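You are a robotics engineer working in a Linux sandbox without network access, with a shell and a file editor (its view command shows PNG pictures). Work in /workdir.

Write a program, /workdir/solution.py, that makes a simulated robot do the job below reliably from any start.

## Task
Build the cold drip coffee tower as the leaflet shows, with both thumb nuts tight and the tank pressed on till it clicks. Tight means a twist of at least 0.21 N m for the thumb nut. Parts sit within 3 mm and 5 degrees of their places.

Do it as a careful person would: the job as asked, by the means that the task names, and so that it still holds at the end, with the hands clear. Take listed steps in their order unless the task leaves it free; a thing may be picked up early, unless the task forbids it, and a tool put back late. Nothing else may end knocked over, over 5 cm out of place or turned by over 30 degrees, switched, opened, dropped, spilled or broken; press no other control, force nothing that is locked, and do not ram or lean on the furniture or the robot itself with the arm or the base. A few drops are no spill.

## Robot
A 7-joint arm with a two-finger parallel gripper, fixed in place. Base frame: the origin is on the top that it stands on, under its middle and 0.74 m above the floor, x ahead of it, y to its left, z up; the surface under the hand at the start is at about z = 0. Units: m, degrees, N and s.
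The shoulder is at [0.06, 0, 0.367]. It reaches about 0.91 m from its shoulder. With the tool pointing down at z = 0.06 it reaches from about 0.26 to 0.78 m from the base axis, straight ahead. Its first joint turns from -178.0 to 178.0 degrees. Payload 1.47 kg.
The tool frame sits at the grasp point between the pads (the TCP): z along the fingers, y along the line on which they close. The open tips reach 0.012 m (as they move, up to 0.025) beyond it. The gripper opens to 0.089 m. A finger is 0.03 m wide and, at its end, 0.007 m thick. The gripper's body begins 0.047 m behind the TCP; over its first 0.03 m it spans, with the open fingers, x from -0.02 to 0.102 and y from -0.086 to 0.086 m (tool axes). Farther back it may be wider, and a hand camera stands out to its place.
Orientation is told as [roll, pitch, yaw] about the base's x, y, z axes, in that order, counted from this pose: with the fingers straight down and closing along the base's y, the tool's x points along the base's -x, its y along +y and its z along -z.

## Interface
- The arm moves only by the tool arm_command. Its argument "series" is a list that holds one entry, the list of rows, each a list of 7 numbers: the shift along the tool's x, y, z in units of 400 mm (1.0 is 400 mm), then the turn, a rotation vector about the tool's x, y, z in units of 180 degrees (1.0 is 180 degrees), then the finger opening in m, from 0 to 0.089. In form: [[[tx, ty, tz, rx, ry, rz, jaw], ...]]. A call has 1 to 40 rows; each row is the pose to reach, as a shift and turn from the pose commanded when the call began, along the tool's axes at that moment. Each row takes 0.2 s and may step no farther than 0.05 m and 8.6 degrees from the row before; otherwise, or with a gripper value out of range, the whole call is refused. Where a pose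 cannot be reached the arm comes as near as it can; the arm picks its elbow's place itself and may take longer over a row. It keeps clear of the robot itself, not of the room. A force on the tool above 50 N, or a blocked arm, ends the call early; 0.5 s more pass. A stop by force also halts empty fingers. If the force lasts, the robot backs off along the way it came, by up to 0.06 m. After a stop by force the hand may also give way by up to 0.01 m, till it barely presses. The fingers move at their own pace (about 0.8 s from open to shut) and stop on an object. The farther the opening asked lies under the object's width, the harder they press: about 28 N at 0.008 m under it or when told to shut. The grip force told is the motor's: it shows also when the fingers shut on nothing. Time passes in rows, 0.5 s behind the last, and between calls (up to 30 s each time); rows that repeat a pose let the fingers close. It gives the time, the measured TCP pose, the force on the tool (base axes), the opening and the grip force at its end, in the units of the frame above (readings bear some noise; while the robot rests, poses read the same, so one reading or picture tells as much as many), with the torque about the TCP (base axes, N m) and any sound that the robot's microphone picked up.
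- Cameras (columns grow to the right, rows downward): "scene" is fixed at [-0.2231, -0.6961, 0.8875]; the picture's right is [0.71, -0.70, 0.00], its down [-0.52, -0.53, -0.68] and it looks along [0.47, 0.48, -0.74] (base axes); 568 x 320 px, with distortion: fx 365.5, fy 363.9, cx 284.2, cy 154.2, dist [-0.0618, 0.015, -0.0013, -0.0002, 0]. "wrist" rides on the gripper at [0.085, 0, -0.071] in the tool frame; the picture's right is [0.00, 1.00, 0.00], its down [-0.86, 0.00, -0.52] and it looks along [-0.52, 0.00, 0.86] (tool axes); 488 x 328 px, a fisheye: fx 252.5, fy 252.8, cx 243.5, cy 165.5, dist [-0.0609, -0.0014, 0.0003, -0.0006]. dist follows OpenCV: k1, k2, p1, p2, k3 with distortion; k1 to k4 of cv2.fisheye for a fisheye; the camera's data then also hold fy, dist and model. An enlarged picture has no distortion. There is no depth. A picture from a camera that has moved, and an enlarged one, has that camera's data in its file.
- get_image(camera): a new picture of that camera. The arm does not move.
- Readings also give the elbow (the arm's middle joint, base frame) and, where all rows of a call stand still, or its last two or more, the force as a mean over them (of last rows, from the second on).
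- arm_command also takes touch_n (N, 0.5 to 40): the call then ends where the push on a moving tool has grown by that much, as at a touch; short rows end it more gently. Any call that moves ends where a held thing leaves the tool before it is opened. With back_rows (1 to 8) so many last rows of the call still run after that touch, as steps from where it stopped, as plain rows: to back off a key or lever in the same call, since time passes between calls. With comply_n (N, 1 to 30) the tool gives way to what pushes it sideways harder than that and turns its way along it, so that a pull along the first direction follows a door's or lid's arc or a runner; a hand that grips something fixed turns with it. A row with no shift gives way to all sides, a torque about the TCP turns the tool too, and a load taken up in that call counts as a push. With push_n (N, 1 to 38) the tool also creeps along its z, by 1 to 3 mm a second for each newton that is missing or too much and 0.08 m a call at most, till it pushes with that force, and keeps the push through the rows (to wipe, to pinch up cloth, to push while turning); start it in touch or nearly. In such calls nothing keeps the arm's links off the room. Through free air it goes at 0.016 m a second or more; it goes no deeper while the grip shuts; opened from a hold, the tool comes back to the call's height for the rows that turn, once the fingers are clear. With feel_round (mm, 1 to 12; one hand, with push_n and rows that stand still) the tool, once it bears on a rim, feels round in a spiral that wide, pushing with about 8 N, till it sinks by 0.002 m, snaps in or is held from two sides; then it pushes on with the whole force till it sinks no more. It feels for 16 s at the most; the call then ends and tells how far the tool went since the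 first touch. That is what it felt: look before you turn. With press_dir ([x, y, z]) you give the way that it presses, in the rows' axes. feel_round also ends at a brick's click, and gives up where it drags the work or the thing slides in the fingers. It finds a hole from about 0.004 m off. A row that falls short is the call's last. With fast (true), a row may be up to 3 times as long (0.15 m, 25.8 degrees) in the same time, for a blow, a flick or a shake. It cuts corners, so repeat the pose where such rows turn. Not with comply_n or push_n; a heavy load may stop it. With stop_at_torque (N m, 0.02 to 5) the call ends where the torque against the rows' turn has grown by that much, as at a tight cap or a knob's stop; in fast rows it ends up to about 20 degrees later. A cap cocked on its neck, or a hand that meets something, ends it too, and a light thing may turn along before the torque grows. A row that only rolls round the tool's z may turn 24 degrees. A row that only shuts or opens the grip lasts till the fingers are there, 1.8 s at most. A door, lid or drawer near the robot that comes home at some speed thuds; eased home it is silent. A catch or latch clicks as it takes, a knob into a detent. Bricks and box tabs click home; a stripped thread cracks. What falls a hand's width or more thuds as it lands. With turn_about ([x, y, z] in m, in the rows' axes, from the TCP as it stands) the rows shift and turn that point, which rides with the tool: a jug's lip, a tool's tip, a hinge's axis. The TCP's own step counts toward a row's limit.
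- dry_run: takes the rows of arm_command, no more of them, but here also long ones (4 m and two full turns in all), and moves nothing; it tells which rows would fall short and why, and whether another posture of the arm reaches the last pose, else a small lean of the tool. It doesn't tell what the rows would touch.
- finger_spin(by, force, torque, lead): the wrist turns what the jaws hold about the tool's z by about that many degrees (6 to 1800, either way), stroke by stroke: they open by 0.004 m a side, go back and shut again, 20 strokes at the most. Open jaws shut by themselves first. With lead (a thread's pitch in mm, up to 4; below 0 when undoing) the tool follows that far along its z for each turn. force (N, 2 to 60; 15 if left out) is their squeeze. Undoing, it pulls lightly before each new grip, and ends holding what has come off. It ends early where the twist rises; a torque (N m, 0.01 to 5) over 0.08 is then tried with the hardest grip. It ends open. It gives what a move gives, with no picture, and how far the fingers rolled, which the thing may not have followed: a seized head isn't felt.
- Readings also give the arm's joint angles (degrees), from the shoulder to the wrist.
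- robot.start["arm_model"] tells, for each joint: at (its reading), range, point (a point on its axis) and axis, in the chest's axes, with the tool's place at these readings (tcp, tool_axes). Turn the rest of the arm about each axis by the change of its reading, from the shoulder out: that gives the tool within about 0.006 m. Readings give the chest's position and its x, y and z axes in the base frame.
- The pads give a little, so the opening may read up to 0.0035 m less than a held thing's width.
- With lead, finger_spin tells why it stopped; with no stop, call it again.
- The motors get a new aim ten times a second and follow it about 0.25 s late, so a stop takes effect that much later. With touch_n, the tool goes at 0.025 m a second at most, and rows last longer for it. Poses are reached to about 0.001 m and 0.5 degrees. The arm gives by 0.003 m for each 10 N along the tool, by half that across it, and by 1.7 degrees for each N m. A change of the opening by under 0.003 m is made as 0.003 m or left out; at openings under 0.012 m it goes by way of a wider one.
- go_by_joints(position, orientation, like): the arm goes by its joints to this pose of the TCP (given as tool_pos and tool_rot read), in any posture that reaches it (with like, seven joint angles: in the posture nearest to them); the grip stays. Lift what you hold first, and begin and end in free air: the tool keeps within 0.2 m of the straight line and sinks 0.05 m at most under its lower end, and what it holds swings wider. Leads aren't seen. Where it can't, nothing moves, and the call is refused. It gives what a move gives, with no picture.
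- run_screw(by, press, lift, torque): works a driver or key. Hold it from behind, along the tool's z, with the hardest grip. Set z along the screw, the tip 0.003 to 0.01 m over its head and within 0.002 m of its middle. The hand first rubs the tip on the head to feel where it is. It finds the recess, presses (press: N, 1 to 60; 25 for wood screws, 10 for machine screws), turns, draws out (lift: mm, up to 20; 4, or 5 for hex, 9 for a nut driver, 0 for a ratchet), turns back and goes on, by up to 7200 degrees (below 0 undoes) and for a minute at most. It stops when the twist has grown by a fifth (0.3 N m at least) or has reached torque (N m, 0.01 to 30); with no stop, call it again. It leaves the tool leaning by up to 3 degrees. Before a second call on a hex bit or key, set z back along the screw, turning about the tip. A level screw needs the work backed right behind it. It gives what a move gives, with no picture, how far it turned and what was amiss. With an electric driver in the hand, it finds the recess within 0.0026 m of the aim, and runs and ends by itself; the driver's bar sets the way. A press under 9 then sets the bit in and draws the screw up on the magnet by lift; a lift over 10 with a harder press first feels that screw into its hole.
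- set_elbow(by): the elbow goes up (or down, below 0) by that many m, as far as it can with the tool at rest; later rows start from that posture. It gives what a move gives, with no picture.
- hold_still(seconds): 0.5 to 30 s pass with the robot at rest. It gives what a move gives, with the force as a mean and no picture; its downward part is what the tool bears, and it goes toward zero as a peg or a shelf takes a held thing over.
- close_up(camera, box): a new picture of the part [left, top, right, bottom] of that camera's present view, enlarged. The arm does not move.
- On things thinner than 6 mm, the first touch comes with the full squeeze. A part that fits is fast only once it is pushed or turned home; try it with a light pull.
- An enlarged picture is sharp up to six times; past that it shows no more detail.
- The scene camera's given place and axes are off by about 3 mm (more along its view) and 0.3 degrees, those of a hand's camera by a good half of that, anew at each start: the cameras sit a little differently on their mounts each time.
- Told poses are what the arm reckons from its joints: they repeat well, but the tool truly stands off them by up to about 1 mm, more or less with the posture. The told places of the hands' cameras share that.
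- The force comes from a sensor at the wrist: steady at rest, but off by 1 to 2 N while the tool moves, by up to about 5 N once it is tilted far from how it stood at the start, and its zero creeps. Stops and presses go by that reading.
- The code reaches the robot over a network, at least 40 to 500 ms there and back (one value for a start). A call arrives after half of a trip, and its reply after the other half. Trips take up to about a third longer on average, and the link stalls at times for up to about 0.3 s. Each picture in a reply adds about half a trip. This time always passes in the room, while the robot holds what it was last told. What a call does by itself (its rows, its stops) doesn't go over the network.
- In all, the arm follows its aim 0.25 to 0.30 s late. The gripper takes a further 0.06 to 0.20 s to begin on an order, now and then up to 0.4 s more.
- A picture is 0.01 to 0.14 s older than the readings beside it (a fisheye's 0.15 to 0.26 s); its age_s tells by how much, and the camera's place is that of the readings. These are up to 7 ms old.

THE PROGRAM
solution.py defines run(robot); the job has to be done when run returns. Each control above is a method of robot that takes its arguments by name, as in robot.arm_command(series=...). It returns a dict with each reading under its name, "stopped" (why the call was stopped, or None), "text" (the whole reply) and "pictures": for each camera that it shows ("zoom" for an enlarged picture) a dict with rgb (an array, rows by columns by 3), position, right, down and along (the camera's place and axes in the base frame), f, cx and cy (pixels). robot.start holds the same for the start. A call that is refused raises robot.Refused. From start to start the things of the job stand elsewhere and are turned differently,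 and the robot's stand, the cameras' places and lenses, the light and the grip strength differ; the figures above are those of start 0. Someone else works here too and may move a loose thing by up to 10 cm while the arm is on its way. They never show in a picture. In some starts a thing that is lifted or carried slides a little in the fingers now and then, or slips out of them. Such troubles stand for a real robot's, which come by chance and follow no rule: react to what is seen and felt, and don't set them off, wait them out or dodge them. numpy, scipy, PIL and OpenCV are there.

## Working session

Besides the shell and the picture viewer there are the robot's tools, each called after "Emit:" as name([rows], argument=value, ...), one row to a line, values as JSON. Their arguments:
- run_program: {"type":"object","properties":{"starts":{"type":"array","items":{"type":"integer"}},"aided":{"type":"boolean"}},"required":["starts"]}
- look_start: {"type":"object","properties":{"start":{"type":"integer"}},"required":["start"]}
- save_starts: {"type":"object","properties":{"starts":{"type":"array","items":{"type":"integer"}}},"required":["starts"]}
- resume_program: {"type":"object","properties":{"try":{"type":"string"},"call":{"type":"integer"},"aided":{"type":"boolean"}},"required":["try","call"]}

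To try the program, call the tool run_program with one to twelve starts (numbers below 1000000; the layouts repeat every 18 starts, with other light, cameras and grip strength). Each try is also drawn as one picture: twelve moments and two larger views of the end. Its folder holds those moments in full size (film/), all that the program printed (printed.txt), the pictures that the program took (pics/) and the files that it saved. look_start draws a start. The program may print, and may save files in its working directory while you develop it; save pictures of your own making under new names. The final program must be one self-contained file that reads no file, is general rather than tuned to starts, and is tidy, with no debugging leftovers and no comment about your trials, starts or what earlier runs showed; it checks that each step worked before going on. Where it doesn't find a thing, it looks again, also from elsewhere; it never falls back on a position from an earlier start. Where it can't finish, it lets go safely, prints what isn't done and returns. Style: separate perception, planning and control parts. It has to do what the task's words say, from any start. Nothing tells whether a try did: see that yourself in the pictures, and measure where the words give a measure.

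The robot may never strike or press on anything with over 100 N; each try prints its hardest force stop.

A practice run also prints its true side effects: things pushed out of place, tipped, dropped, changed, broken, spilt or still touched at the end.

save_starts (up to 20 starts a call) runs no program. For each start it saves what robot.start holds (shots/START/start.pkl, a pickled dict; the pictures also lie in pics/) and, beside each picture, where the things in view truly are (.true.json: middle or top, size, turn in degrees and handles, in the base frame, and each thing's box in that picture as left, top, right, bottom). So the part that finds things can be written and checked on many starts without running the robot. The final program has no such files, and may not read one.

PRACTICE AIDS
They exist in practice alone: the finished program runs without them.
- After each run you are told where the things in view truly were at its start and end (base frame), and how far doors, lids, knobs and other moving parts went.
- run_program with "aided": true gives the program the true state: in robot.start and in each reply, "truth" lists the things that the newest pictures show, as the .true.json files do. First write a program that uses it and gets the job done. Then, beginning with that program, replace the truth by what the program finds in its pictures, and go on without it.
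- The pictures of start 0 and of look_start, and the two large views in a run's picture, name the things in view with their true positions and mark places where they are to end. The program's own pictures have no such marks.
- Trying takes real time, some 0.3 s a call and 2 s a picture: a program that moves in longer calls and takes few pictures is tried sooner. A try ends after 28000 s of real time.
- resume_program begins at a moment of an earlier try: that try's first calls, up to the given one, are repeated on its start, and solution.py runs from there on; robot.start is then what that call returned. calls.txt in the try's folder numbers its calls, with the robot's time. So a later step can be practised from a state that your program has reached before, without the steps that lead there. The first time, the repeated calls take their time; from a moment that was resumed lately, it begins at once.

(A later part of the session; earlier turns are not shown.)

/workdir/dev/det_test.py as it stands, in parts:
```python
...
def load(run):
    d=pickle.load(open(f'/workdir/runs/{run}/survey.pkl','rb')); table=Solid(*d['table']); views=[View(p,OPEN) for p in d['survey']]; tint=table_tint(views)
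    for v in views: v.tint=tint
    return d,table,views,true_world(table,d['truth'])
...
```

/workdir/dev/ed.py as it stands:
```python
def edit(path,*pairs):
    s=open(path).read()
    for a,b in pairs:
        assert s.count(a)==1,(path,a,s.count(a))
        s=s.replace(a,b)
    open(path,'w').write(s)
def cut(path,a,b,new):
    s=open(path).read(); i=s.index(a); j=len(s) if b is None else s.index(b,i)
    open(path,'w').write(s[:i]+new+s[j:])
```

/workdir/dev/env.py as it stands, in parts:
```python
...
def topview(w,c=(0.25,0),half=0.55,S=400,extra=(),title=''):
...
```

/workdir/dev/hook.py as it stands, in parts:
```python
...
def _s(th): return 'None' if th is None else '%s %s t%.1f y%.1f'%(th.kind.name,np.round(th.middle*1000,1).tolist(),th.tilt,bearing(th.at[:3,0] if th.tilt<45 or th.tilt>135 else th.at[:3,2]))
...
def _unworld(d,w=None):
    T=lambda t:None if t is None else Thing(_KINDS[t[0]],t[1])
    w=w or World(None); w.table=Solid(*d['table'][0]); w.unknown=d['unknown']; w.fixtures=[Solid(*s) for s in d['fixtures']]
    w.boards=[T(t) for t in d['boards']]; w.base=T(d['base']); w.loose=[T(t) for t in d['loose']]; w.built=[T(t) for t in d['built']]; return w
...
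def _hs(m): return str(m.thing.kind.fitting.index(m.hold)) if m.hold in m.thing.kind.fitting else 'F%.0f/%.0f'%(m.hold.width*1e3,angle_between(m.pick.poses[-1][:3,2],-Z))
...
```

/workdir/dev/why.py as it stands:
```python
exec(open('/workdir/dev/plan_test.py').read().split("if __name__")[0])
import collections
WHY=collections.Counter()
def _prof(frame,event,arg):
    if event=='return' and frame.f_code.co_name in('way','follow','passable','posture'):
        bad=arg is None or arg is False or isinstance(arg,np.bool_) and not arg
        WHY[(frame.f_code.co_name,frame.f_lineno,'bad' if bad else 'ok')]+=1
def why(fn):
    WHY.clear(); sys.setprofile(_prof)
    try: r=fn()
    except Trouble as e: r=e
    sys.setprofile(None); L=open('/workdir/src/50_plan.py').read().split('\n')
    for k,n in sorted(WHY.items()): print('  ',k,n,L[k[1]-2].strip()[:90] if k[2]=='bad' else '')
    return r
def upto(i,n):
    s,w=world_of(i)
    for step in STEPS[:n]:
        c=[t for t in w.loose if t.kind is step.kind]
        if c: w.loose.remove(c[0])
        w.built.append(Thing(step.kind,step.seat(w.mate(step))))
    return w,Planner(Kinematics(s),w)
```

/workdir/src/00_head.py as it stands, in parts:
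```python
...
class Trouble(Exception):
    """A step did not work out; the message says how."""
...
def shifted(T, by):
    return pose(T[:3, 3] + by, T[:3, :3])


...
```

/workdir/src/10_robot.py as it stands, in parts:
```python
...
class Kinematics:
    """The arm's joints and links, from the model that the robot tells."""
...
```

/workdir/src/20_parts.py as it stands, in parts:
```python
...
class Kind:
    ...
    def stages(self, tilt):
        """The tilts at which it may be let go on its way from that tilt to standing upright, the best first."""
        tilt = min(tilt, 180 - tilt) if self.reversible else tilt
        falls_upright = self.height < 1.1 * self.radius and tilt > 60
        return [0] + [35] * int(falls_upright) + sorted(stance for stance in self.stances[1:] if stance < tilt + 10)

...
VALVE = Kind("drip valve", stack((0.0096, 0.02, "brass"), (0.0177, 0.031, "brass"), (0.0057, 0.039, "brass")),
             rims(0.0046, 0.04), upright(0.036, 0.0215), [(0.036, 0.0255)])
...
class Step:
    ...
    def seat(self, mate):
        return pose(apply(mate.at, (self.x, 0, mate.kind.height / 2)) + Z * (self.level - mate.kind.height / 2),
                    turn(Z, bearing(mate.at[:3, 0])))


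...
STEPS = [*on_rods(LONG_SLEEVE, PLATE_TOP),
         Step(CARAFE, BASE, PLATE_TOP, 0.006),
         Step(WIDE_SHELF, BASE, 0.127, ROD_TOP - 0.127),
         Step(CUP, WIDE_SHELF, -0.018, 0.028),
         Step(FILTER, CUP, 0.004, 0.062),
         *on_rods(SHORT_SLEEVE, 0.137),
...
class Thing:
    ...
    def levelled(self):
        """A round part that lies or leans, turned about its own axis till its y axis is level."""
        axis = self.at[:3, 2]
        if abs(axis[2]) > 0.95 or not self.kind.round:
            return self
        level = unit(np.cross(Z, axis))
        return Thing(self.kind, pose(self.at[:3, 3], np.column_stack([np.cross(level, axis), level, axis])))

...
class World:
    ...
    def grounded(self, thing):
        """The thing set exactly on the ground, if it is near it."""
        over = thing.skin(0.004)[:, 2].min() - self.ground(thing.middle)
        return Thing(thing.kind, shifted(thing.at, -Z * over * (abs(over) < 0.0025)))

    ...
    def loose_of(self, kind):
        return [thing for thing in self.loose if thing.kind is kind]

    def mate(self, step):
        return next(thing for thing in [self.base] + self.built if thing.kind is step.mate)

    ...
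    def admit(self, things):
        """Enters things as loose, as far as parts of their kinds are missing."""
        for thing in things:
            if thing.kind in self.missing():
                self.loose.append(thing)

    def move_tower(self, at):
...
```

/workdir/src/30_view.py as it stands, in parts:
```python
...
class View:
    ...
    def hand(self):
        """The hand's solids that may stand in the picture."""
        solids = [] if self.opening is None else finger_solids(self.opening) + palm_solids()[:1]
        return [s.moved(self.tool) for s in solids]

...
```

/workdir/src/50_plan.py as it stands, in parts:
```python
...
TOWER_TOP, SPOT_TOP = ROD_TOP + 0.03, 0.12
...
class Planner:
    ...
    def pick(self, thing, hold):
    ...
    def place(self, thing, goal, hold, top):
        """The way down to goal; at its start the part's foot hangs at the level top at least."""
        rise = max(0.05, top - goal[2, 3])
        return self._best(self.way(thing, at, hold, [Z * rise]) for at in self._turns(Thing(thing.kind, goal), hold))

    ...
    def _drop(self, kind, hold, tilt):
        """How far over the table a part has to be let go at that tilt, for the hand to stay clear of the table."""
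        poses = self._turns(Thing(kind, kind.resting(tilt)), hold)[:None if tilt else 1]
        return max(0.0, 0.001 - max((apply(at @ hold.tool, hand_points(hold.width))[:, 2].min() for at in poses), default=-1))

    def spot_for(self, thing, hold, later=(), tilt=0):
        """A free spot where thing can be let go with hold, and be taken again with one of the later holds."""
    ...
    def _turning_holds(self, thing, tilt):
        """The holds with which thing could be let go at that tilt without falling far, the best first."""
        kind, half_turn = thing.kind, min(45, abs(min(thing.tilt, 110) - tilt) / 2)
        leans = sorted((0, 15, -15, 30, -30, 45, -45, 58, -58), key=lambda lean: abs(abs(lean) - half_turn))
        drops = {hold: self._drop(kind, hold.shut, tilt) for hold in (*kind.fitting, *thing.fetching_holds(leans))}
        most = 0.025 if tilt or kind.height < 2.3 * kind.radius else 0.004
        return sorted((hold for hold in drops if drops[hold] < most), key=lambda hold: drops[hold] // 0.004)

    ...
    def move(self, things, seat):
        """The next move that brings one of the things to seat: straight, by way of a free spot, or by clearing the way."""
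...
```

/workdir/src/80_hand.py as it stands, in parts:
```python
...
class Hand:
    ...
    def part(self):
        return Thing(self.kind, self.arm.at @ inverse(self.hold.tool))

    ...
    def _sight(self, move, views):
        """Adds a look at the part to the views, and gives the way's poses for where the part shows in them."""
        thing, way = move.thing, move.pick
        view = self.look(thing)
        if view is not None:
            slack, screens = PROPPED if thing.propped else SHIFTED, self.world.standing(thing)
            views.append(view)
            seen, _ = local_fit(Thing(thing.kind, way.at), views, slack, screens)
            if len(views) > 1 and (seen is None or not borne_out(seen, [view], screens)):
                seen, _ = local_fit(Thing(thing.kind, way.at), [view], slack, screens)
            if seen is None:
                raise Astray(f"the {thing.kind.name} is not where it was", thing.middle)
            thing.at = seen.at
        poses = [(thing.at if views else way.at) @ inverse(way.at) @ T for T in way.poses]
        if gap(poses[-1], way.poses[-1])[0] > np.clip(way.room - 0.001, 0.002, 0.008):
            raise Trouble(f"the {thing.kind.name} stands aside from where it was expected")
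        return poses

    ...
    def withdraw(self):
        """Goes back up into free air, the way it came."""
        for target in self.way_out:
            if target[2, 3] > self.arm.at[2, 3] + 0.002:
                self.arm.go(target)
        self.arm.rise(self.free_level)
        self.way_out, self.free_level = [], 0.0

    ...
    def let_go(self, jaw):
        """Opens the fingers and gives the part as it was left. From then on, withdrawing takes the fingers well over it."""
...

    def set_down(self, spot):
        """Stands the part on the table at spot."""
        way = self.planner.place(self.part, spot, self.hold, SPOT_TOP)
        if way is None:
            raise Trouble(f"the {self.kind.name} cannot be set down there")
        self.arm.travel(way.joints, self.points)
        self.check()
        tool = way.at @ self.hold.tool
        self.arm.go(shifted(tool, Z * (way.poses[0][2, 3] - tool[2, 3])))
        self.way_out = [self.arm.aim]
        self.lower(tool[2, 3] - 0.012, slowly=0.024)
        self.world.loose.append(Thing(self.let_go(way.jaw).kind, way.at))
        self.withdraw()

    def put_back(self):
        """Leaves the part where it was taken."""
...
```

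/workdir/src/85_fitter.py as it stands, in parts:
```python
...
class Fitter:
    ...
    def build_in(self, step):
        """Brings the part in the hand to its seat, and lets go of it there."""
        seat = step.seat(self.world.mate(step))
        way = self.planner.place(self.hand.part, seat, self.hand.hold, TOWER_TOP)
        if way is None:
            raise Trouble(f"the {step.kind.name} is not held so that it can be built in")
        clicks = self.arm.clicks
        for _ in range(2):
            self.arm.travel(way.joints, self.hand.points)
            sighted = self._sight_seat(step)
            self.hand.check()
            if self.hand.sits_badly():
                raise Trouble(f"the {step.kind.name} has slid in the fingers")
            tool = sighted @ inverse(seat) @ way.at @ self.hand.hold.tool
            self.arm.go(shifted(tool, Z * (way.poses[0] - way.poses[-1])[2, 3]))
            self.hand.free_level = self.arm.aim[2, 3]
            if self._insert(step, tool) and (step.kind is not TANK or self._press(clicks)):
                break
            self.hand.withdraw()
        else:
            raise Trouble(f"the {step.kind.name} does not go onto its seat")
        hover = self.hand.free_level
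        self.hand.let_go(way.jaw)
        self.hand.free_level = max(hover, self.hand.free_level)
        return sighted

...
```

```bash
cd /workdir && awk '/=== STEP 9/{p=1} p' runs/021_start101/log.txt | grep "^#" | grep -v "tighten" | sed -E "s/ TRUE.*', \[/ T[/" | cut -c1-190 | head -120
```

```text
# === STEP 9 collar call 626
# move 0.1s collar [639.4, -173.0, 3.7] t0.0 y-0.0 hold 0 room 20.2 spot None
# d139 _sight w1.43 ev0.99 len0.16 d [0.0, 1.6, 0.1] 0.0deg collar [639.5, -171.5, 3.9] t0.0 y165.0  T[0.64, -0.17, 0.004], 0)]
# d140 _sight w1.34 ev0.96 len0.16 d [-0.2, 1.6, -0.4] 0.0deg collar [639.3, -171.4, 3.3] t0.0 y165.0  T[0.64, -0.17, 0.004], 0)]
# d141 _gripped w1.15 ev0.97 len0.11 d [0.6, -0.4, -0.0] 0.0deg collar [640.1, -170.9, 4.0] t0.0 y165.0  T[0.64, -0.17, 0.004], 0)]
# d142 check w1.37 ev0.97 len0.11 d [-0.4, 0.1, 0.4] 0.0deg collar [639.5, -171.6, 124.4] t0.0 y165.0  T[0.639, -0.171, 0.124], 0)]
# d143 check w1.41 ev1.00 len0.11 d [-1.2, 0.3, -0.8] 0.7deg collar [638.7, -171.4, 123.2] t0.7 y165.0  T[0.639, -0.171, 0.124], 0)]
# in hand [-0.2, 0.2, 25.0] [0.002, 0.001, -1.0]
# RECOVER Trouble the collar is not held so that it can be built in
# d144 check w1.37 ev0.97 len0.11 d [0.2, 0.3, -0.3] 0.0deg collar [360.5, 260.8, 123.8] t0.1 y-139.0  T[0.36, 0.261, 0.124], 0)]
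# d145 check w1.38 ev0.98 len0.11 d [-0.6, -0.6, -1.2] 1.4deg collar [359.7, 259.9, 122.9] t1.4 y-139.0  T[0.36, 0.261, 0.124], 0)]
# in hand [-0.2, 0.2, 25.0] [0.002, 0.001, -1.0]
# move 0.1s collar [482.4, 128.4, 3.5] t0.0 y0.0 hold 0 room 46.2 spot None
# d146 _sight w1.47 ev0.99 len0.16 d [0.5, 1.0, 0.1] 0.0deg collar [483.0, 129.4, 3.6] t0.0 y-165.0  T[0.483, 0.131, 0.004], 0)]
# d147 _sight w1.41 ev0.99 len0.16 d [0.6, 1.0, 0.2] 0.0deg collar [483.0, 129.4, 3.7] t0.0 y-165.0  T[0.483, 0.131, 0.004], 0)]
# d148 _gripped w1.17 ev0.98 len0.11 d [0.2, -0.3, 0.0] 0.0deg collar [483.1, 129.6, 4.0] t0.0 y-165.0  T[0.483, 0.13, 0.004], 0)]
# d149 check w1.42 ev0.99 len0.11 d [-0.3, -0.0, 0.3] 0.0deg collar [482.9, 130.1, 123.9] t0.1 y-165.0  T[0.483, 0.13, 0.124], 0)]
# d150 check w1.44 ev0.99 len0.11 d [-1.1, -0.2, -0.8] 0.9deg collar [482.2, 129.8, 122.7] t0.9 y-165.0  T[0.483, 0.13, 0.124], 0)]
# in hand [-0.0, 0.2, 26.2] [0.0, 0.004, -1.0]
# d151 _sight_seat w1.43 ev0.94 len0.08 d [-0.6, -0.5, 1.1] 0.1deg rods [140.9, -233.0, 123.0] t0.0 y138.8  T[0.141, -0.231, 0.142], 0)]
# d152 _sight_seat w1.47 ev0.98 len0.04 d [0.1, -0.1, 0.2] 0.0deg rod [193.7, -279.3, 123.1] t0.0 y138.8 
# d153 check w1.38 ev0.99 len0.11 d [0.0, 0.4, 0.3] 0.0deg collar [235.1, -276.1, 277.4] t0.1 y93.8  T[0.235, -0.276, 0.277], 0)]
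# d154 check w1.37 ev0.97 len0.11 d [0.0, 0.9, -0.4] 1.3deg collar [235.1, -275.6, 276.6] t1.4 y93.8  T[0.235, -0.276, 0.277], 0)]
# in hand [-0.0, 0.2, 26.2] [0.0, 0.004, -1.0]
# insert True [-0.3, 0.7, -1.4]
# d155 sits_right w1.43 ev0.99 len0.10 d [0.6, 0.2, -1.4] 0.0deg collar [194.3, -279.0, 226.2] t0.0 y138.8  T[0.194, -0.279, 0.226], 0)]
# === STEP 10 collar call 698
# move 0.1s collar [360.0, 260.0, 4.7] t0.0 y-139.1 hold 0 room 60.0 spot None
# d156 _sight w1.46 ev0.99 len0.16 d [0.1, 0.1, -0.8] 0.0deg collar [360.1, 260.1, 3.8] t0.0 y-139.1  T[0.359, 0.261, 0.004], 0)]
# d157 _sight w1.41 ev0.99 len0.16 d [-0.1, -0.0, -1.5] 0.0deg collar [359.9, 260.0, 3.2] t0.0 y-139.1  T[0.359, 0.261, 0.004], 0)]
# d158 _gripped w1.17 ev0.98 len0.11 d [0.4, 0.0, -0.0] 0.0deg collar [359.7, 260.7, 4.0] t0.0 y-139.1  T[0.359, 0.261, 0.004], 0)]
# d159 check w1.38 ev0.99 len0.11 d [-0.3, -0.1, 0.3] 0.0deg collar [359.6, 260.3, 124.2] t0.1 y-139.1  T[0.359, 0.261, 0.124], 0)]
# d160 check w1.38 ev0.98 len0.11 d [-0.8, -0.6, -0.7] 1.1deg collar [359.0, 259.9, 123.2] t1.2 y-139.1  T[0.359, 0.261, 0.124], 0)]
# in hand [-0.3, 0.2, 25.2] [0.0, 0.0, -1.0]
# RECOVER Trouble the collar is not held so that it can be built in
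# d161 check w1.38 ev0.99 len0.11 d [-0.2, -0.2, 0.3] 0.0deg collar [359.8, 300.5, 124.2] t0.2 y-134.9  T[0.359, 0.301, 0.124], 0)]
# d162 check w1.38 ev0.98 len0.11 d [-0.7, -0.6, -0.7] 1.2deg collar [359.3, 300.0, 123.2] t1.1 y-134.9  T[0.359, 0.301, 0.124], 0)]
# in hand [-0.3, 0.2, 25.2] [0.0, 0.0, -1.0]
# move 0.1s collar [360.0, 300.0, 4.5] t0.0 y-135.0 hold 0 room 40.7 spot None
# d163 _sight w1.46 ev0.99 len0.16 d [0.8, 0.6, -0.8] 0.0deg collar [360.8, 300.6, 3.7] t0.0 y-135.0  T[0.36, 0.301, 0.004], 0)]
# d164 _sight w1.39 ev0.99 len0.16 d [0.5, 0.7, -0.7] 0.0deg collar [360.5, 300.7, 3.8] t0.0 y-135.0  T[0.36, 0.301, 0.004], 0)]
# d165 _gripped w1.17 ev0.98 len0.11 d [0.6, 0.2, -0.0] 0.0deg collar [360.6, 301.3, 4.0] t0.0 y-135.0  T[0.36, 0.301, 0.004], 0)]
# d166 check w1.40 ev0.99 len0.11 d [-0.2, -0.3, 0.3] 0.0deg collar [360.3, 300.4, 124.6] t0.1 y-135.0  T[0.36, 0.301, 0.124], 0)]
# d167 check w1.40 ev0.98 len0.11 d [-0.6, -0.8, -0.7] 0.9deg collar [359.8, 299.8, 123.6] t1.0 y-135.0  T[0.36, 0.301, 0.124], 0)]
# in hand [-0.5, 0.1, 25.8] [-0.001, 0.006, -1.0]
# RECOVER Trouble the collar is not held so that it can be built in
# d168 check w1.40 ev0.99 len0.11 d [-0.1, -0.3, 0.3] 0.0deg collar [360.4, 300.3, 124.6] t0.1 y-135.0  T[0.36, 0.301, 0.124], 0)]
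# d169 check w1.41 ev0.99 len0.11 d [-0.5, -0.6, -0.5] 1.2deg collar [360.0, 300.0, 123.8] t1.2 y-135.0  T[0.36, 0.301, 0.124], 0)]
# in hand [-0.5, 0.1, 25.8] [-0.001, 0.006, -1.0]
# move 0.1s collar [360.0, 300.0, 4.0] t0.0 y-135.0 hold 0 room 40.7 spot None
# d170 _sight w1.46 ev0.99 len0.16 d [0.2, 0.6, -0.1] 0.0deg collar [360.2, 300.6, 3.9] t0.0 y-135.0  T[0.359, 0.302, 0.004], 0)]
# d171 _sight w1.40 ev0.99 len0.16 d [-0.2, 0.3, -1.3] 0.0deg collar [359.8, 300.3, 2.7] t0.0 y-135.0  T[0.359, 0.302, 0.004], 0)]
# d172 _gripped w1.18 ev0.98 len0.11 d [1.1, 0.6, -0.0] 0.0deg collar [360.8, 300.9, 4.0] t0.0 y-135.0  T[0.36, 0.301, 0.004], 0)]
# d173 check w0.97 ev0.67 len0.11 d [-0.2, -0.4, 0.4] 0.0deg collar [359.8, 301.0, 124.1] t0.1 y-135.0  T[0.359, 0.301, 0.127], 0)]
# d174 check w1.39 ev0.99 len0.11 d [-1.5, -1.5, 1.3] 0.7deg collar [358.5, 299.9, 125.0] t0.7 y-135.0  T[0.359, 0.301, 0.127], 0)]
# in hand [-1.7, 0.3, 23.5] [0.012, 0.005, -1.0]
# RECOVER Trouble the collar is not held so that it can be built in
# d175 check w1.39 ev0.99 len0.11 d [0.0, -0.0, 0.0] 0.0deg collar [359.9, 300.8, 123.7] t0.3 y-135.0  T[0.361, 0.303, 0.126], 1)]
# d176 check w1.38 ev0.98 len0.11 d [0.5, 0.6, 0.9] 1.3deg collar [360.4, 301.4, 124.6] t1.5 y-135.0  T[0.361, 0.303, 0.126], 1)]
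# in hand [-1.7, 0.3, 23.5] [0.012, 0.005, -1.0]
# move 0.1s collar [360.0, 300.0, 6.5] t0.0 y-135.0 hold 0 room 40.7 spot None
# d177 _sight w1.46 ev0.99 len0.16 d [0.5, 1.1, -1.5] 0.0deg collar [360.5, 301.1, 4.9] t0.0 y-135.0  T[0.359, 0.302, 0.004], 0)]
# d178 _sight w1.39 ev0.99 len0.16 d [0.3, 0.9, -2.2] 0.0deg collar [360.3, 300.9, 4.3] t0.0 y-135.0  T[0.359, 0.302, 0.004], 0)]
# d179 _gripped w1.17 ev0.98 len0.11 d [0.3, -0.0, -0.0] 0.0deg collar [360.4, 301.1, 4.0] t0.0 y-135.0  T[0.359, 0.301, 0.004], 0)]
# d180 check w1.41 ev0.99 len0.11 d [-0.2, -0.2, 0.3] 0.0deg collar [359.4, 300.4, 124.7] t0.1 y-135.0  T[0.359, 0.301, 0.124], 0)]
# d181 check w1.40 ev0.98 len0.11 d [-0.8, -0.9, -0.9] 0.9deg collar [358.8, 299.7, 123.5] t0.9 y-135.0  T[0.359, 0.301, 0.124], 0)]
# in hand [-1.2, 0.1, 26.5] [0.005, 0.005, -1.0]
# d182 _sight_seat w1.28 ev0.86 len0.07 d [0.6, 1.3, 0.5] 0.1deg rods [141.5, -231.8, 122.4] t0.0 y138.9  T[0.141, -0.231, 0.142], 0)]
# d183 _sight_seat w1.47 ev0.99 len0.04 d [-0.0, 0.0, -0.1] 0.0deg rod [88.8, -185.7, 122.3] t0.0 y138.9 
# d184 check w0.90 ev0.69 len0.11 d [0.1, 0.2, 0.2] 0.0deg collar [128.6, -194.6, 277.0] t0.2 y78.9  T[0.127, -0.194, 0.28], 1)]
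# d185 check w1.31 ev0.99 len0.11 d [0.3, 1.4, 2.1] 0.7deg collar [128.7, -193.3, 279.0] t0.8 y78.9  T[0.127, -0.194, 0.28], 1)]
# in hand [-2.5, 0.2, 24.3] [-0.007, 0.005, -1.0]
# insert True [0.1, 0.4, 0.1]
# d186 sits_right w1.18 ev0.99 len0.10 d [-0.1, -0.2, -0.2] 0.0deg collar [88.7, -185.9, 226.7] t0.0 y138.9  T[0.088, -0.186, 0.226], 0)]
# === STEP 11 thumb nut call 814
# move 0.5s thumb nut [490.3, -134.0, 17.6] t0.0 y0.0 hold 0 room 14.2 spot None
# d187 _sight w1.47 ev0.99 len0.18 d [0.9, -1.5, 0.2] 0.0deg thumb nut [491.2, -135.5, 17.7] t0.0 y-120.0  T[0.491, -0.134, 0.018], 0)]
# d188 _sight w1.45 ev0.98 len0.18 d [0.7, -1.6, -0.2] 0.0deg thumb nut [491.0, -135.6, 17.3] t0.0 y-120.0  T[0.491, -0.134, 0.018], 0)]
# d189 _gripped w1.40 ev0.99 len0.16 d [0.3, 0.1, -0.0] 0.0deg thumb nut [491.1, -135.4, 17.5] t0.0 y-120.0  T[0.491, -0.135, 0.018], 0)]
# d190 check w1.44 ev0.99 len0.16 d [-0.0, -0.0, 0.0] 0.0deg thumb nut [490.5, -135.5, 138.0] t0.0 y-120.0  T[0.491, -0.135, 0.138], 0)]
# d191 check w1.44 ev0.99 len0.16 d [-0.4, -0.8, -0.8] 0.2deg thumb nut [490.1, -136.2, 137.2] t0.2 y-120.0  T[0.491, -0.135, 0.138], 0)]
# in hand [-0.7, 0.1, 27.7] [0.001, 0.003, -1.0]
# d192 _sight_seat w1.41 ev0.93 len0.07 d [-0.8, -1.3, 1.1] 0.1deg rods [140.7, -233.1, 123.0] t0.0 y138.8  T[0.141, -0.231, 0.142], 0)]
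# d193 _sight_seat w1.46 ev0.97 len0.03 d [0.1, -0.2, 0.2] 0.0deg rod [193.5, -279.4, 123.2] t0.0 y138.8 
# d194 check w1.44 ev0.99 len0.16 d [-0.0, 0.0, 0.0] 0.0deg thumb nut [234.8, -274.7, 287.7] t0.2 y94.0  T[0.234, -0.275, 0.288], 0)]
# d195 check w1.44 ev0.99 len0.16 d [-0.0, 0.4, -0.4] 0.5deg thumb nut [234.8, -274.3, 287.3] t0.5 y94.0  T[0.234, -0.275, 0.288], 0)]
# in hand [-0.7, 0.1, 27.7] [0.001, 0.003, -1.0]
# insert True [-0.5, 0.7, 6.2]
# d213 sits_right w1.48 ev0.99 len0.18 d [0.2, 0.1, -1.6] 0.0deg thumb nut [195.9, -276.9, 237.6] t0.0 y138.8  T[0.195, -0.277, 0.237], 0)]
# === STEP 12 thumb nut call 962
# move 0.3s thumb nut [558.1, -150.4, 7.1] t0.0 y0.0 hold 0 room 18.3 spot None
# d214 _sight w1.47 ev0.99 len0.18 d [0.5, 1.3, -0.2] 0.0deg thumb nut [558.6, -149.2, 7.0] t0.0 y135.0  T[0.559, -0.149, 0.008], 0)]
# d215 _sight w1.48 ev0.99 len0.18 d [0.6, 1.2, 0.1] 0.0deg thumb nut [558.7, -149.3, 7.2] t0.0 y135.0  T[0.559, -0.149, 0.008], 0)]
# d216 _gripped w1.44 ev1.00 len0.16 d [-0.2, -0.1, -0.0] 0.0deg thumb nut [559.0, -148.8, 7.5] t0.0 y135.0  T[0.559, -0.148, 0.008], 0)]
# d217 check w1.45 ev1.00 len0.16 d [0.0, -0.0, -0.0] 0.0deg thumb nut [559.0, -148.5, 127.5] t0.0 y135.0  T[0.559, -0.148, 0.128], 0)]
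# d218 check w1.45 ev1.00 len0.16 d [-0.2, 0.2, -0.3] 0.1deg thumb nut [558.9, -148.3, 127.2] t0.1 y135.0  T[0.559, -0.148, 0.128], 0)]
# in hand [-0.8, 0.2, 28.3] [0.002, 0.002, -1.0]
# d219 _sight_seat w1.47 ev0.99 len0.03 d [0.8, -0.2, 0.6] 1.3deg rods [141.5, -233.3, 122.5] t0.0 y137.5  T[0.143, -0.231, 0.142], 0)]
# d220 _sight_seat w1.47 ev0.99 len0.03 d [0.0, 0.0, -0.0] 0.0deg rod [89.9, -186.0, 122.5] t0.0 y137.5 
# d221 check w1.45 ev1.00 len0.15 d [-0.0, 0.0, -0.0] 0.0deg thumb nut [127.9, -195.3, 287.8] t0.2 y78.7  T[0.127, -0.196, 0.287], 0)]
# d222 check w1.44 ev0.99 len0.16 d [0.1, 0.6, -0.5] 0.1deg thumb nut [128.0, -194.7, 287.2] t0.1 y78.7  T[0.127, -0.196, 0.287], 0)]
# in hand [-0.8, 0.2, 28.3] [0.002, 0.002, -1.0]
# insert True [-0.2, 0.6, 6.7]
# d239 sits_right w1.44 ev1.00 len0.18 d [-0.3, 0.7, -1.6] 0.0deg thumb nut [90.1, -184.9, 236.9] t0.0 y137.5  T[0.089, -0.186, 0.237], 0)]
# === STEP 13 drip valve call 1107
# move 0.1s drip valve [97.9, -403.6, 19.2] t0.0 y0.0 hold 0 room 60.0 spot None
# d240 _sight w1.45 ev0.98 len0.26 d [-0.3, -0.6, 0.2] 0.0deg drip valve [97.6, -404.3, 19.4] t0.0 y90.0  T[0.098, -0.405, 0.02], 0)]
# d241 _sight w1.45 ev0.98 len0.27 d [-0.4, -0.6, 0.2] 0.0deg drip valve [97.5, -404.2, 19.4] t0.0 y90.0  T[0.098, -0.405, 0.02], 0)]
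# d242 _gripped w1.40 ev0.96 len0.26 d [-0.1, -0.3, -0.0] 0.0deg drip valve [98.2, -404.5, 20.0] t0.0 y90.0  T[0.099, -0.405, 0.02], 0)]
# RECOVER Trouble the arm was stopped: stopped in row 2: the held thing left the tool; the commanded pose is now the measured one
# guess 0.3s 1 False drip valve [202.7, -449.7, 20.0] t0.0 y0.0 d243
# d244 identify 2.5s [203.0, -450.0, 20.0] drip valve [202.6, -446.8, 16.3] t68.0 y-164.9 ev0.00
# !! move Trouble the hand cannot get at the drip valve
# RECOVER Astray the hand cannot get at the drip valve
# guess 0.3s 1 False drip valve [206.1, -451.1, 19.9] t0.0 y-0.0 d245
# d246 identify 3.0s [206.0, -451.0, 20.0] drip valve [202.5, -447.1, 16.4] t68.0 y-164.8 ev0.00
# !! move Trouble the hand cannot get at the drip valve
# RECOVER Astray the hand cannot get at the drip valve
# guess 0.3s 1 False drip valve [204.8, -451.7, 19.9] t0.0 y0.0 d247
# d248 identify 2.0s [205.0, -452.0, 20.0] drip valve [202.8, -447.0, 16.4] t68.0 y-164.9 ev0.00
```

```bash
cd /workdir && export OMP_NUM_THREADS=1 OPENBLAS_NUM_THREADS=1 && cat > /tmp/e1.py <<'EOF'
import sys; sys.path.insert(0,'/workdir/dev')
from ed import edit
edit('/workdir/src/20_parts.py',
('''                self.loose.append(thing)
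''','''                self.loose.append(self.grounded(thing))
'''),
("(abs(over) < 0.0025)","(abs(over) < 0.003)"))
edit('/workdir/src/80_hand.py',
('''            thing.at = seen.at
''','''            thing.at = self.world.grounded(seen).at
'''),
('''    def set_down(self, spot):
        """Stands the part on the table at spot."""
        way = self.planner.place(self.part, spot, self.hold, SPOT_TOP)
        if way is None:
            raise Trouble(f"the {self.kind.name} cannot be set down there")
''','''    def way_to(self, goal, top):
        """The way that brings the part to goal, or to just over it where the fingers reach lower than the part."""
        for over in (0, 0.0015, 0.003):
            way = self.planner.place(self.part, shifted(goal, Z * over), self.hold, top)
            if way is not None:
                return way
        raise Trouble(f"the {self.kind.name} is not held so that it can be put in its place")

    def set_down(self, spot):
        """Stands the part on the table at spot."""
        way = self.way_to(spot, SPOT_TOP)
'''),
('''        self.world.loose.append(Thing(self.let_go(way.jaw).kind, way.at))
        self.withdraw()

    def put_back''','''        self.world.admit([Thing(self.let_go(way.jaw).kind, way.at)])
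        self.withdraw()

    def put_back'''))
edit('/workdir/src/85_fitter.py',
('''        way = self.planner.place(self.hand.part, seat, self.hand.hold, TOWER_TOP)
        if way is None:
            raise Trouble(f"the {step.kind.name} is not held so that it can be built in")
''','''        way = self.hand.way_to(seat, TOWER_TOP)
'''))
EOF
python3 /tmp/e1.py; cat > dev/replan.py <<'EOF'
# replan.py RUN : plan the next move from end.pkl
exec(open('/workdir/dev/why.py').read())
def endworld(run):
    d=pickle.load(open(glob.glob(f'/workdir/runs/{run}*/end.pkl')[0],'rb')); w=_unworld(d['world']); w.loose=[w.grounded(t) for t in w.loose]
    return w,Planner(Kinematics(d['start']),w)
if __name__=='__main__':
  for run in sys.argv[1:]:
    w,p=endworld(run); step=STEPS[len(w.built)]
    print(run,[_s(t) for t in w.loose_of(step.kind)])
    m=why(lambda:p.move(w.loose_of(step.kind),step.seat(w.mate(step))))
    print(m if isinstance(m,Exception) else (_s(m.thing),_hs(m),m.pick.room,m.spot if m.spot is None else _s(Thing(m.thing.kind,m.spot))))
EOF
python3 dev/replan.py 021_start92 021_start106 021_start101
```

```text
021_start92 ['short sleeve [588.0, -122.6, 10.4] t90.0 y133.4']
   ('follow', 107, 'ok') 11 
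   ('follow', 108, 'bad') 3 return start
   ('way', 180, 'bad') 156 if lowest < 0.0005:
   ('way', 190, 'bad') 27 else:
   ('way', 200, 'bad') 3 joints = self.follow(poses, others)
   ('way', 200, 'ok') 11 
('short sleeve [588.0, -122.6, 10.4] t90.0 y133.4', 'F21/30', np.float64(0.006901493521789646), 'short sleeve [400.0, 340.0, 37.5] t0.0 y135.0')
021_start106 ['short sleeve [286.9, 384.0, 10.4] t90.0 y-5.9']
   ('follow', 107, 'ok') 11 
   ('follow', 108, 'bad') 7 return start
   ('way', 180, 'bad') 22 if lowest < 0.0005:
   ('way', 200, 'bad') 7 joints = self.follow(poses, others)
   ('way', 200, 'ok') 11 
('short sleeve [286.9, 384.0, 10.4] t90.0 y-5.9', 'F21/45', np.float64(0.017941382534265388), 'short sleeve [120.0, 580.0, 37.5] t0.0 y174.1')
021_start101 ['drip valve [202.6, -446.7, 16.4] t68.0 y-164.9']
   ('follow', 107, 'ok') 5 
   ('follow', 108, 'bad') 3 return start
   ('way', 180, 'bad') 239 if lowest < 0.0005:
   ('way', 190, 'bad') 36 else:
   ('way', 200, 'bad') 3 joints = self.follow(poses, others)
   ('way', 200, 'ok') 5 
the hand cannot get at the drip valve
```

```bash
cd /workdir && export OMP_NUM_THREADS=1 OPENBLAS_NUM_THREADS=1 && cat > /tmp/t1.py <<'EOF'
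__name__='x'
exec(open('/workdir/dev/replan.py').read())
w,p=endworld('021_start101'); t=w.loose_of(VALVE)[0]
print(VALVE.stances,VALVE.stages(t.tilt))
for tilt in VALVE.stages(t.tilt):
  for h in p._turning_holds(t,tilt):
    T=t.levelled().at@h.tool
    pk=p.pick(t,h)
    print(tilt,'w%.0f'%(h.width*1e3),'toolz',np.round(T[:3,2],2),'toolx',np.round(T[:3,0],2),'drop %.1f'%(p._drop(VALVE,h.shut,tilt)*1e3),'pick',pk and round(pk.room*1e3,1), 'spot',pk and p.spot_for(t,h.shut,VALVE.fitting,tilt) is not None)
cv2.imwrite('dev/v.png',topview(w,(0.15,-0.3),0.45,600))
EOF
python3 /tmp/t1.py
```

```text
[0, 68, 146] [0, 68]
0 w36 toolz [ 0.9   0.24 -0.37] toolx [0.36 0.1  0.93] drop 0.0 pick None spot None
0 w36 toolz [ 0.8   0.22 -0.56] toolx [0.54 0.15 0.83] drop 0.0 pick None spot None
0 w36 toolz [ 0.95  0.26 -0.17] toolx [0.17 0.05 0.98] drop 0.0 pick None spot None
0 w36 toolz [ 0.69  0.19 -0.69] toolx [0.67 0.18 0.72] drop 0.0 pick None spot None
0 w36 toolz [ 0.97  0.26 -0.  ] toolx [0. 0. 1.] drop 0.0 pick None spot None
0 w36 toolz [ 0.48  0.13 -0.87] toolx [0.84 0.22 0.5 ] drop 0.0 pick None spot None
0 w36 toolz [ 0.48  0.13 -0.87] toolx [-0.84 -0.22 -0.5 ] drop 0.0 pick None spot None
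0 w36 toolz [ 0.68  0.18 -0.71] toolx [0.68 0.18 0.71] drop 0.0 pick None spot None
0 w36 toolz [ 0.68  0.18 -0.71] toolx [-0.68 -0.18 -0.71] drop 0.0 pick None spot None
0 w36 toolz [ 0.25  0.07 -0.97] toolx [-0.93 -0.25 -0.26] drop 0.0 pick None spot None
0 w36 toolz [ 0.82  0.22 -0.53] toolx [0.51 0.14 0.85] drop 0.0 pick None spot None
0 w36 toolz [ 0.82  0.22 -0.53] toolx [-0.51 -0.14 -0.85] drop 0.0 pick None spot None
0 w36 toolz [-0. -0. -1.] toolx [-0.97 -0.26  0.  ] drop 0.0 pick None spot None
0 w36 toolz [ 0.25  0.07 -0.97] toolx [0.93 0.25 0.26] drop 9.6 pick None spot None
68 w36 toolz [ 0.9   0.24 -0.37] toolx [0.36 0.1  0.93] drop 0.0 pick None spot None
68 w36 toolz [ 0.8   0.22 -0.56] toolx [0.54 0.15 0.83] drop 0.0 pick None spot None
68 w36 toolz [ 0.69  0.19 -0.69] toolx [0.67 0.18 0.72] drop 0.0 pick None spot None
68 w36 toolz [ 0.97  0.26 -0.  ] toolx [0. 0. 1.] drop 0.0 pick None spot None
68 w36 toolz [ 0. -0. -1.] toolx [ 0.97  0.26 -0.  ] drop 0.0 pick None spot None
68 w36 toolz [-0. -0. -1.] toolx [-0.97 -0.26  0.  ] drop 0.0 pick None spot None
68 w36 toolz [ 0.25  0.07 -0.97] toolx [0.93 0.25 0.26] drop 0.0 pick None spot None
68 w36 toolz [-0.25 -0.07 -0.97] toolx [-0.93 -0.25  0.26] drop 0.0 pick None spot None
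68 w36 toolz [-0.25 -0.07 -0.97] toolx [ 0.93  0.25 -0.26] drop 0.0 pick None spot None
68 w36 toolz [ 0.25  0.07 -0.97] toolx [-0.93 -0.25 -0.26] drop 0.0 pick None spot None
68 w36 toolz [ 0.48  0.13 -0.87] toolx [0.84 0.22 0.5 ] drop 0.0 pick None spot None
68 w36 toolz [-0.48 -0.13 -0.87] toolx [-0.84 -0.22  0.5 ] drop 0.0 pick None spot None
68 w36 toolz [-0.48 -0.13 -0.87] toolx [ 0.84  0.22 -0.5 ] drop 0.0 pick None spot None
68 w36 toolz [ 0.48  0.13 -0.87] toolx [-0.84 -0.22 -0.5 ] drop 0.0 pick None spot None
68 w36 toolz [ 0.68  0.18 -0.71] toolx [0.68 0.18 0.71] drop 0.0 pick None spot None
68 w36 toolz [-0.68 -0.18 -0.71] toolx [-0.68 -0.18  0.71] drop 0.0 pick None spot None
68 w36 toolz [-0.68 -0.18 -0.71] toolx [ 0.68  0.18 -0.71] drop 0.0 pick None spot None
68 w36 toolz [ 0.68  0.18 -0.71] toolx [-0.68 -0.18 -0.71] drop 0.0 pick None spot None
68 w36 toolz [ 0.82  0.22 -0.53] toolx [0.51 0.14 0.85] drop 0.0 pick None spot None
68 w36 toolz [-0.82 -0.22 -0.53] toolx [-0.51 -0.14  0.85] drop 0.0 pick None spot None
68 w36 toolz [ 0.95  0.26 -0.17] toolx [0.17 0.05 0.98] drop 13.9 pick None spot None
68 w36 toolz [ 0.82  0.22 -0.53] toolx [-0.51 -0.14 -0.85] drop 14.5 pick None spot None
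68 w36 toolz [-0.82 -0.22 -0.53] toolx [ 0.51  0.14 -0.85] drop 22.4 pick None spot None
```

View /workdir/dev/v.png

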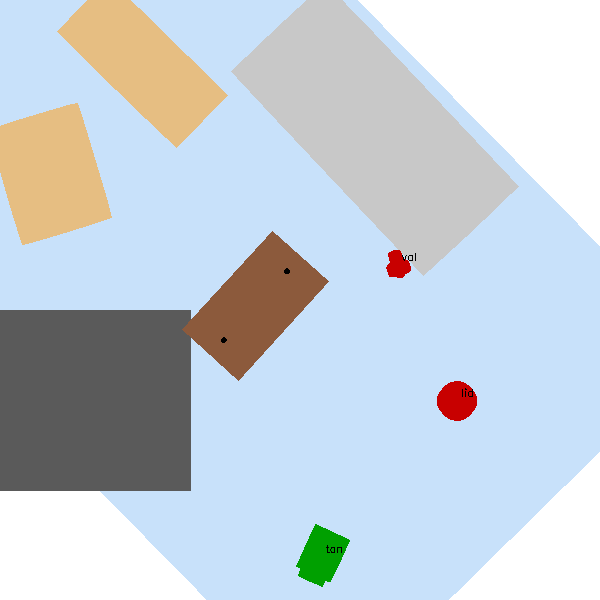

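```bash
cd /workdir && ls runs/021_start94 | grep -v "^d[0-9]\|^state" ; cat dev/logrobot.py; tail -3 runs/021_start94/calls.txt | cut -c1-300; for r in 94 95 96 98 99 100 102 104 107; do echo "== $r: $(grep '^# insert' runs/021_start$r/log.txt | sed 's/# insert //; s/True //; s/, /,/g' | tr '\n' ' ')"; done
```

```text
calls.txt
end.pkl
film
film.png
log.txt
pics
printed.txt
solution.py

import pickle as _pk, time as _tm
class _Log:
    """dev only: logs every call to log.txt"""
    def __init__(s,r): s._r=r; s.start=r.start; s.Refused=r.Refused; s.f=open('log.txt','w'); s.n=0; s.calls=[]; s.t0=_tm.time()
    def note(s,*a): print('#',*a,file=s.f,flush=True)
    def __getattr__(s,name):
        fn=getattr(s._r,name)
        def call(**kw):
            k2={k:(('%d rows->'%len(v[0]))+str(np.round(np.array(v[0][-1])*[400,400,400,180,180,180,1000],1).tolist()) if k=='series' else (np.round(v,3).tolist() if not isinstance(v,str) else v)) for k,v in kw.items()}
            s.n+=1
            try: r=fn(**kw)
            except s.Refused as e:
                print(s.n,name,k2,'REFUSED',e,file=s.f,flush=True); raise
            std=('time_s','tool_pos','tool_rot','contact_force','moment','opening','grip_force','joint angles')
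            skip=std+('elbow','joints allow','chest ','truth')
            extra=' | '.join(l for l in r['text'].split('\n') if not l.startswith(skip))
            print(s.n,'[%.0f]'%(_tm.time()-s.t0),name,k2,*[r[k] for k in std if k in r],extra if name not in('close_up','get_image') else '',file=s.f,flush=True)
            s.truth=r.get('truth') or s.__dict__.get('truth',[])
            return r
        return call
1290 2072.9 s arm_command
1291 2074.0 s hold_still
1292 2074.2 s close_up
== 94: [0.2,1.8,-0.7] [-1.1,0.6,-0.2] [-0.2,-0.3,-0.5] False [-1.2,-2.1,112.8] False [-1.2,-2.0,112.8] [-0.4,-0.3,-0.0] [-0.1,-0.7,-1.1] [0.3,0.0,-1.9] [-0.1,-0.1,-0.6] [0.4,-0.3,-1.9] [-0.0,-0.8,-1.1] [0.8,-0.4,-0.8] [0.4,1.1,-2.9] [-0.0,0.2,6.4] [0.6,0.7,7.0] [-0.6,1.4,-0.3] [0.3,-0.4,1.4] [0.6,-0.1,-1.8] 
== 95: [-2.9,1.3,0.3] [-1.8,0.1,0.0] [-0.2,0.1,0.7] [0.1,0.1,-0.8] [0.2,-0.3,0.7] [0.5,-0.0,0.8] [0.5,-0.5,0.1] [1.6,-0.0,-0.3] [0.0,-0.4,-1.5] [0.7,-0.4,-0.5] [0.6,-0.4,-0.5] [-0.4,0.2,8.6] [-0.1,-0.1,6.8] [-0.5,-0.2,-0.4] [0.4,-0.3,2.0] [0.5,-0.0,-0.1] 
== 96: [-2.6,2.1,-3.8] [-1.2,1.4,0.3] [0.3,-0.5,0.5] [0.7,-0.2,-1.6] [0.7,0.4,-0.5] [0.7,-0.7,0.4] [0.6,0.6,-2.7] [0.3,0.2,-0.4] [0.5,-0.4,-1.8] [-0.8,0.9,-1.5] [-0.1,1.2,-2.8] [-0.3,0.2,5.9] [1.6,-0.9,7.7] [0.3,0.5,0.5] [0.5,-0.1,1.4] [-0.6,-0.6,-0.5] 
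== 98: [-2.1,-0.4,-0.0] [-1.5,-0.9,-0.5] [0.4,-0.5,-0.5] [0.0,0.2,-0.7] [0.3,-0.0,0.9] [0.1,0.0,-2.1] [0.6,-0.1,-0.4] [-0.5,-0.4,-2.5] [-0.0,0.2,-1.8] [-0.4,0.7,-2.5] [-0.8,0.5,-2.8] [0.6,-0.1,7.5] [-0.1,0.5,6.9] [1.1,1.3,-0.6] [0.1,-0.4,2.4] [0.4,0.7,-0.9] 
== 99: [-0.9,1.8,0.1] [0.6,0.1,-0.0] [0.6,-0.4,0.2] [-0.1,0.1,0.2] [0.3,0.2,0.1] [0.5,-0.0,1.0] [0.9,0.0,-0.2] [-0.4,0.2,-1.0] [0.4,0.2,-0.4] [-0.4,0.8,-2.3] [0.6,0.1,-1.0] [0.5,-0.5,8.2] [-0.1,0.3,6.7] [-0.1,0.5,0.3] [0.1,0.1,2.4] [-0.0,-0.0,-0.6] 
== 100: [-1.3,-1.4,-0.1] [0.7,-2.8,-2.6] [0.1,0.3,-0.6] [0.3,1.1,-1.6] [-0.5,0.5,0.1] [0.1,0.5,0.4] [-0.3,0.6,-0.5] [-0.1,0.7,-0.8] [0.2,0.5,-0.7] [0.6,0.7,-0.8] [0.4,-0.7,-1.9] [-0.0,0.1,6.7] [-0.3,0.4,6.8] [-0.0,0.3,-1.1] [0.2,0.2,1.2] [-0.4,0.4,-1.8] 
== 102: [-1.4,0.6,-0.4] [-1.5,1.7,-0.3] [0.5,-0.1,0.1] [0.6,0.5,-2.4] [0.5,-0.3,1.1] [0.8,-0.9,0.3] [1.0,0.2,-0.3] [-0.4,0.2,-1.3] [0.5,-0.8,-1.2] [-0.1,0.7,-2.6] [-0.3,1.1,-1.9] [-0.2,-0.9,7.2] [0.6,-0.4,7.7] [-0.2,0.1,-1.5] [0.9,0.3,1.5] [0.4,-0.4,-1.9] 
== 104: [0.4,0.1,1.1] [-0.8,1.0,-0.0] [0.0,0.2,-0.9] False [2.4,-1.3,102.5] False [-2.1,0.3,114.5] [-1.0,0.3,-0.5] [0.0,0.1,0.9] [0.1,-0.4,1.3] [0.7,-0.9,0.5] [0.8,0.1,-1.6] [0.5,-0.4,-1.5] [0.0,-0.5,-0.7] [-0.6,0.4,-0.8] [-0.2,0.2,7.3] [-0.3,0.7,6.9] [-0.0,1.2,0.2] [0.6,0.1,1.2] [-0.1,0.1,-0.1] 
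== 107: [-0.3,-0.1,-0.0] [-0.3,-0.6,-0.3] [-0.3,0.2,-0.0] [0.4,-0.6,0.0] [0.5,-0.4,-0.4] [0.1,-0.3,0.5] [0.4,0.0,0.5] [0.5,-0.5,-0.3] [0.4,-0.3,-0.6] [0.6,-0.6,-0.7] [0.3,-0.2,-0.3] [-0.2,-0.7,6.9] [-0.4,-0.1,6.7] [-0.1,-0.1,-0.8] [0.3,-0.5,1.0] [-0.1,-0.6,0.0] [0.1,-0.1,0.1] 
```

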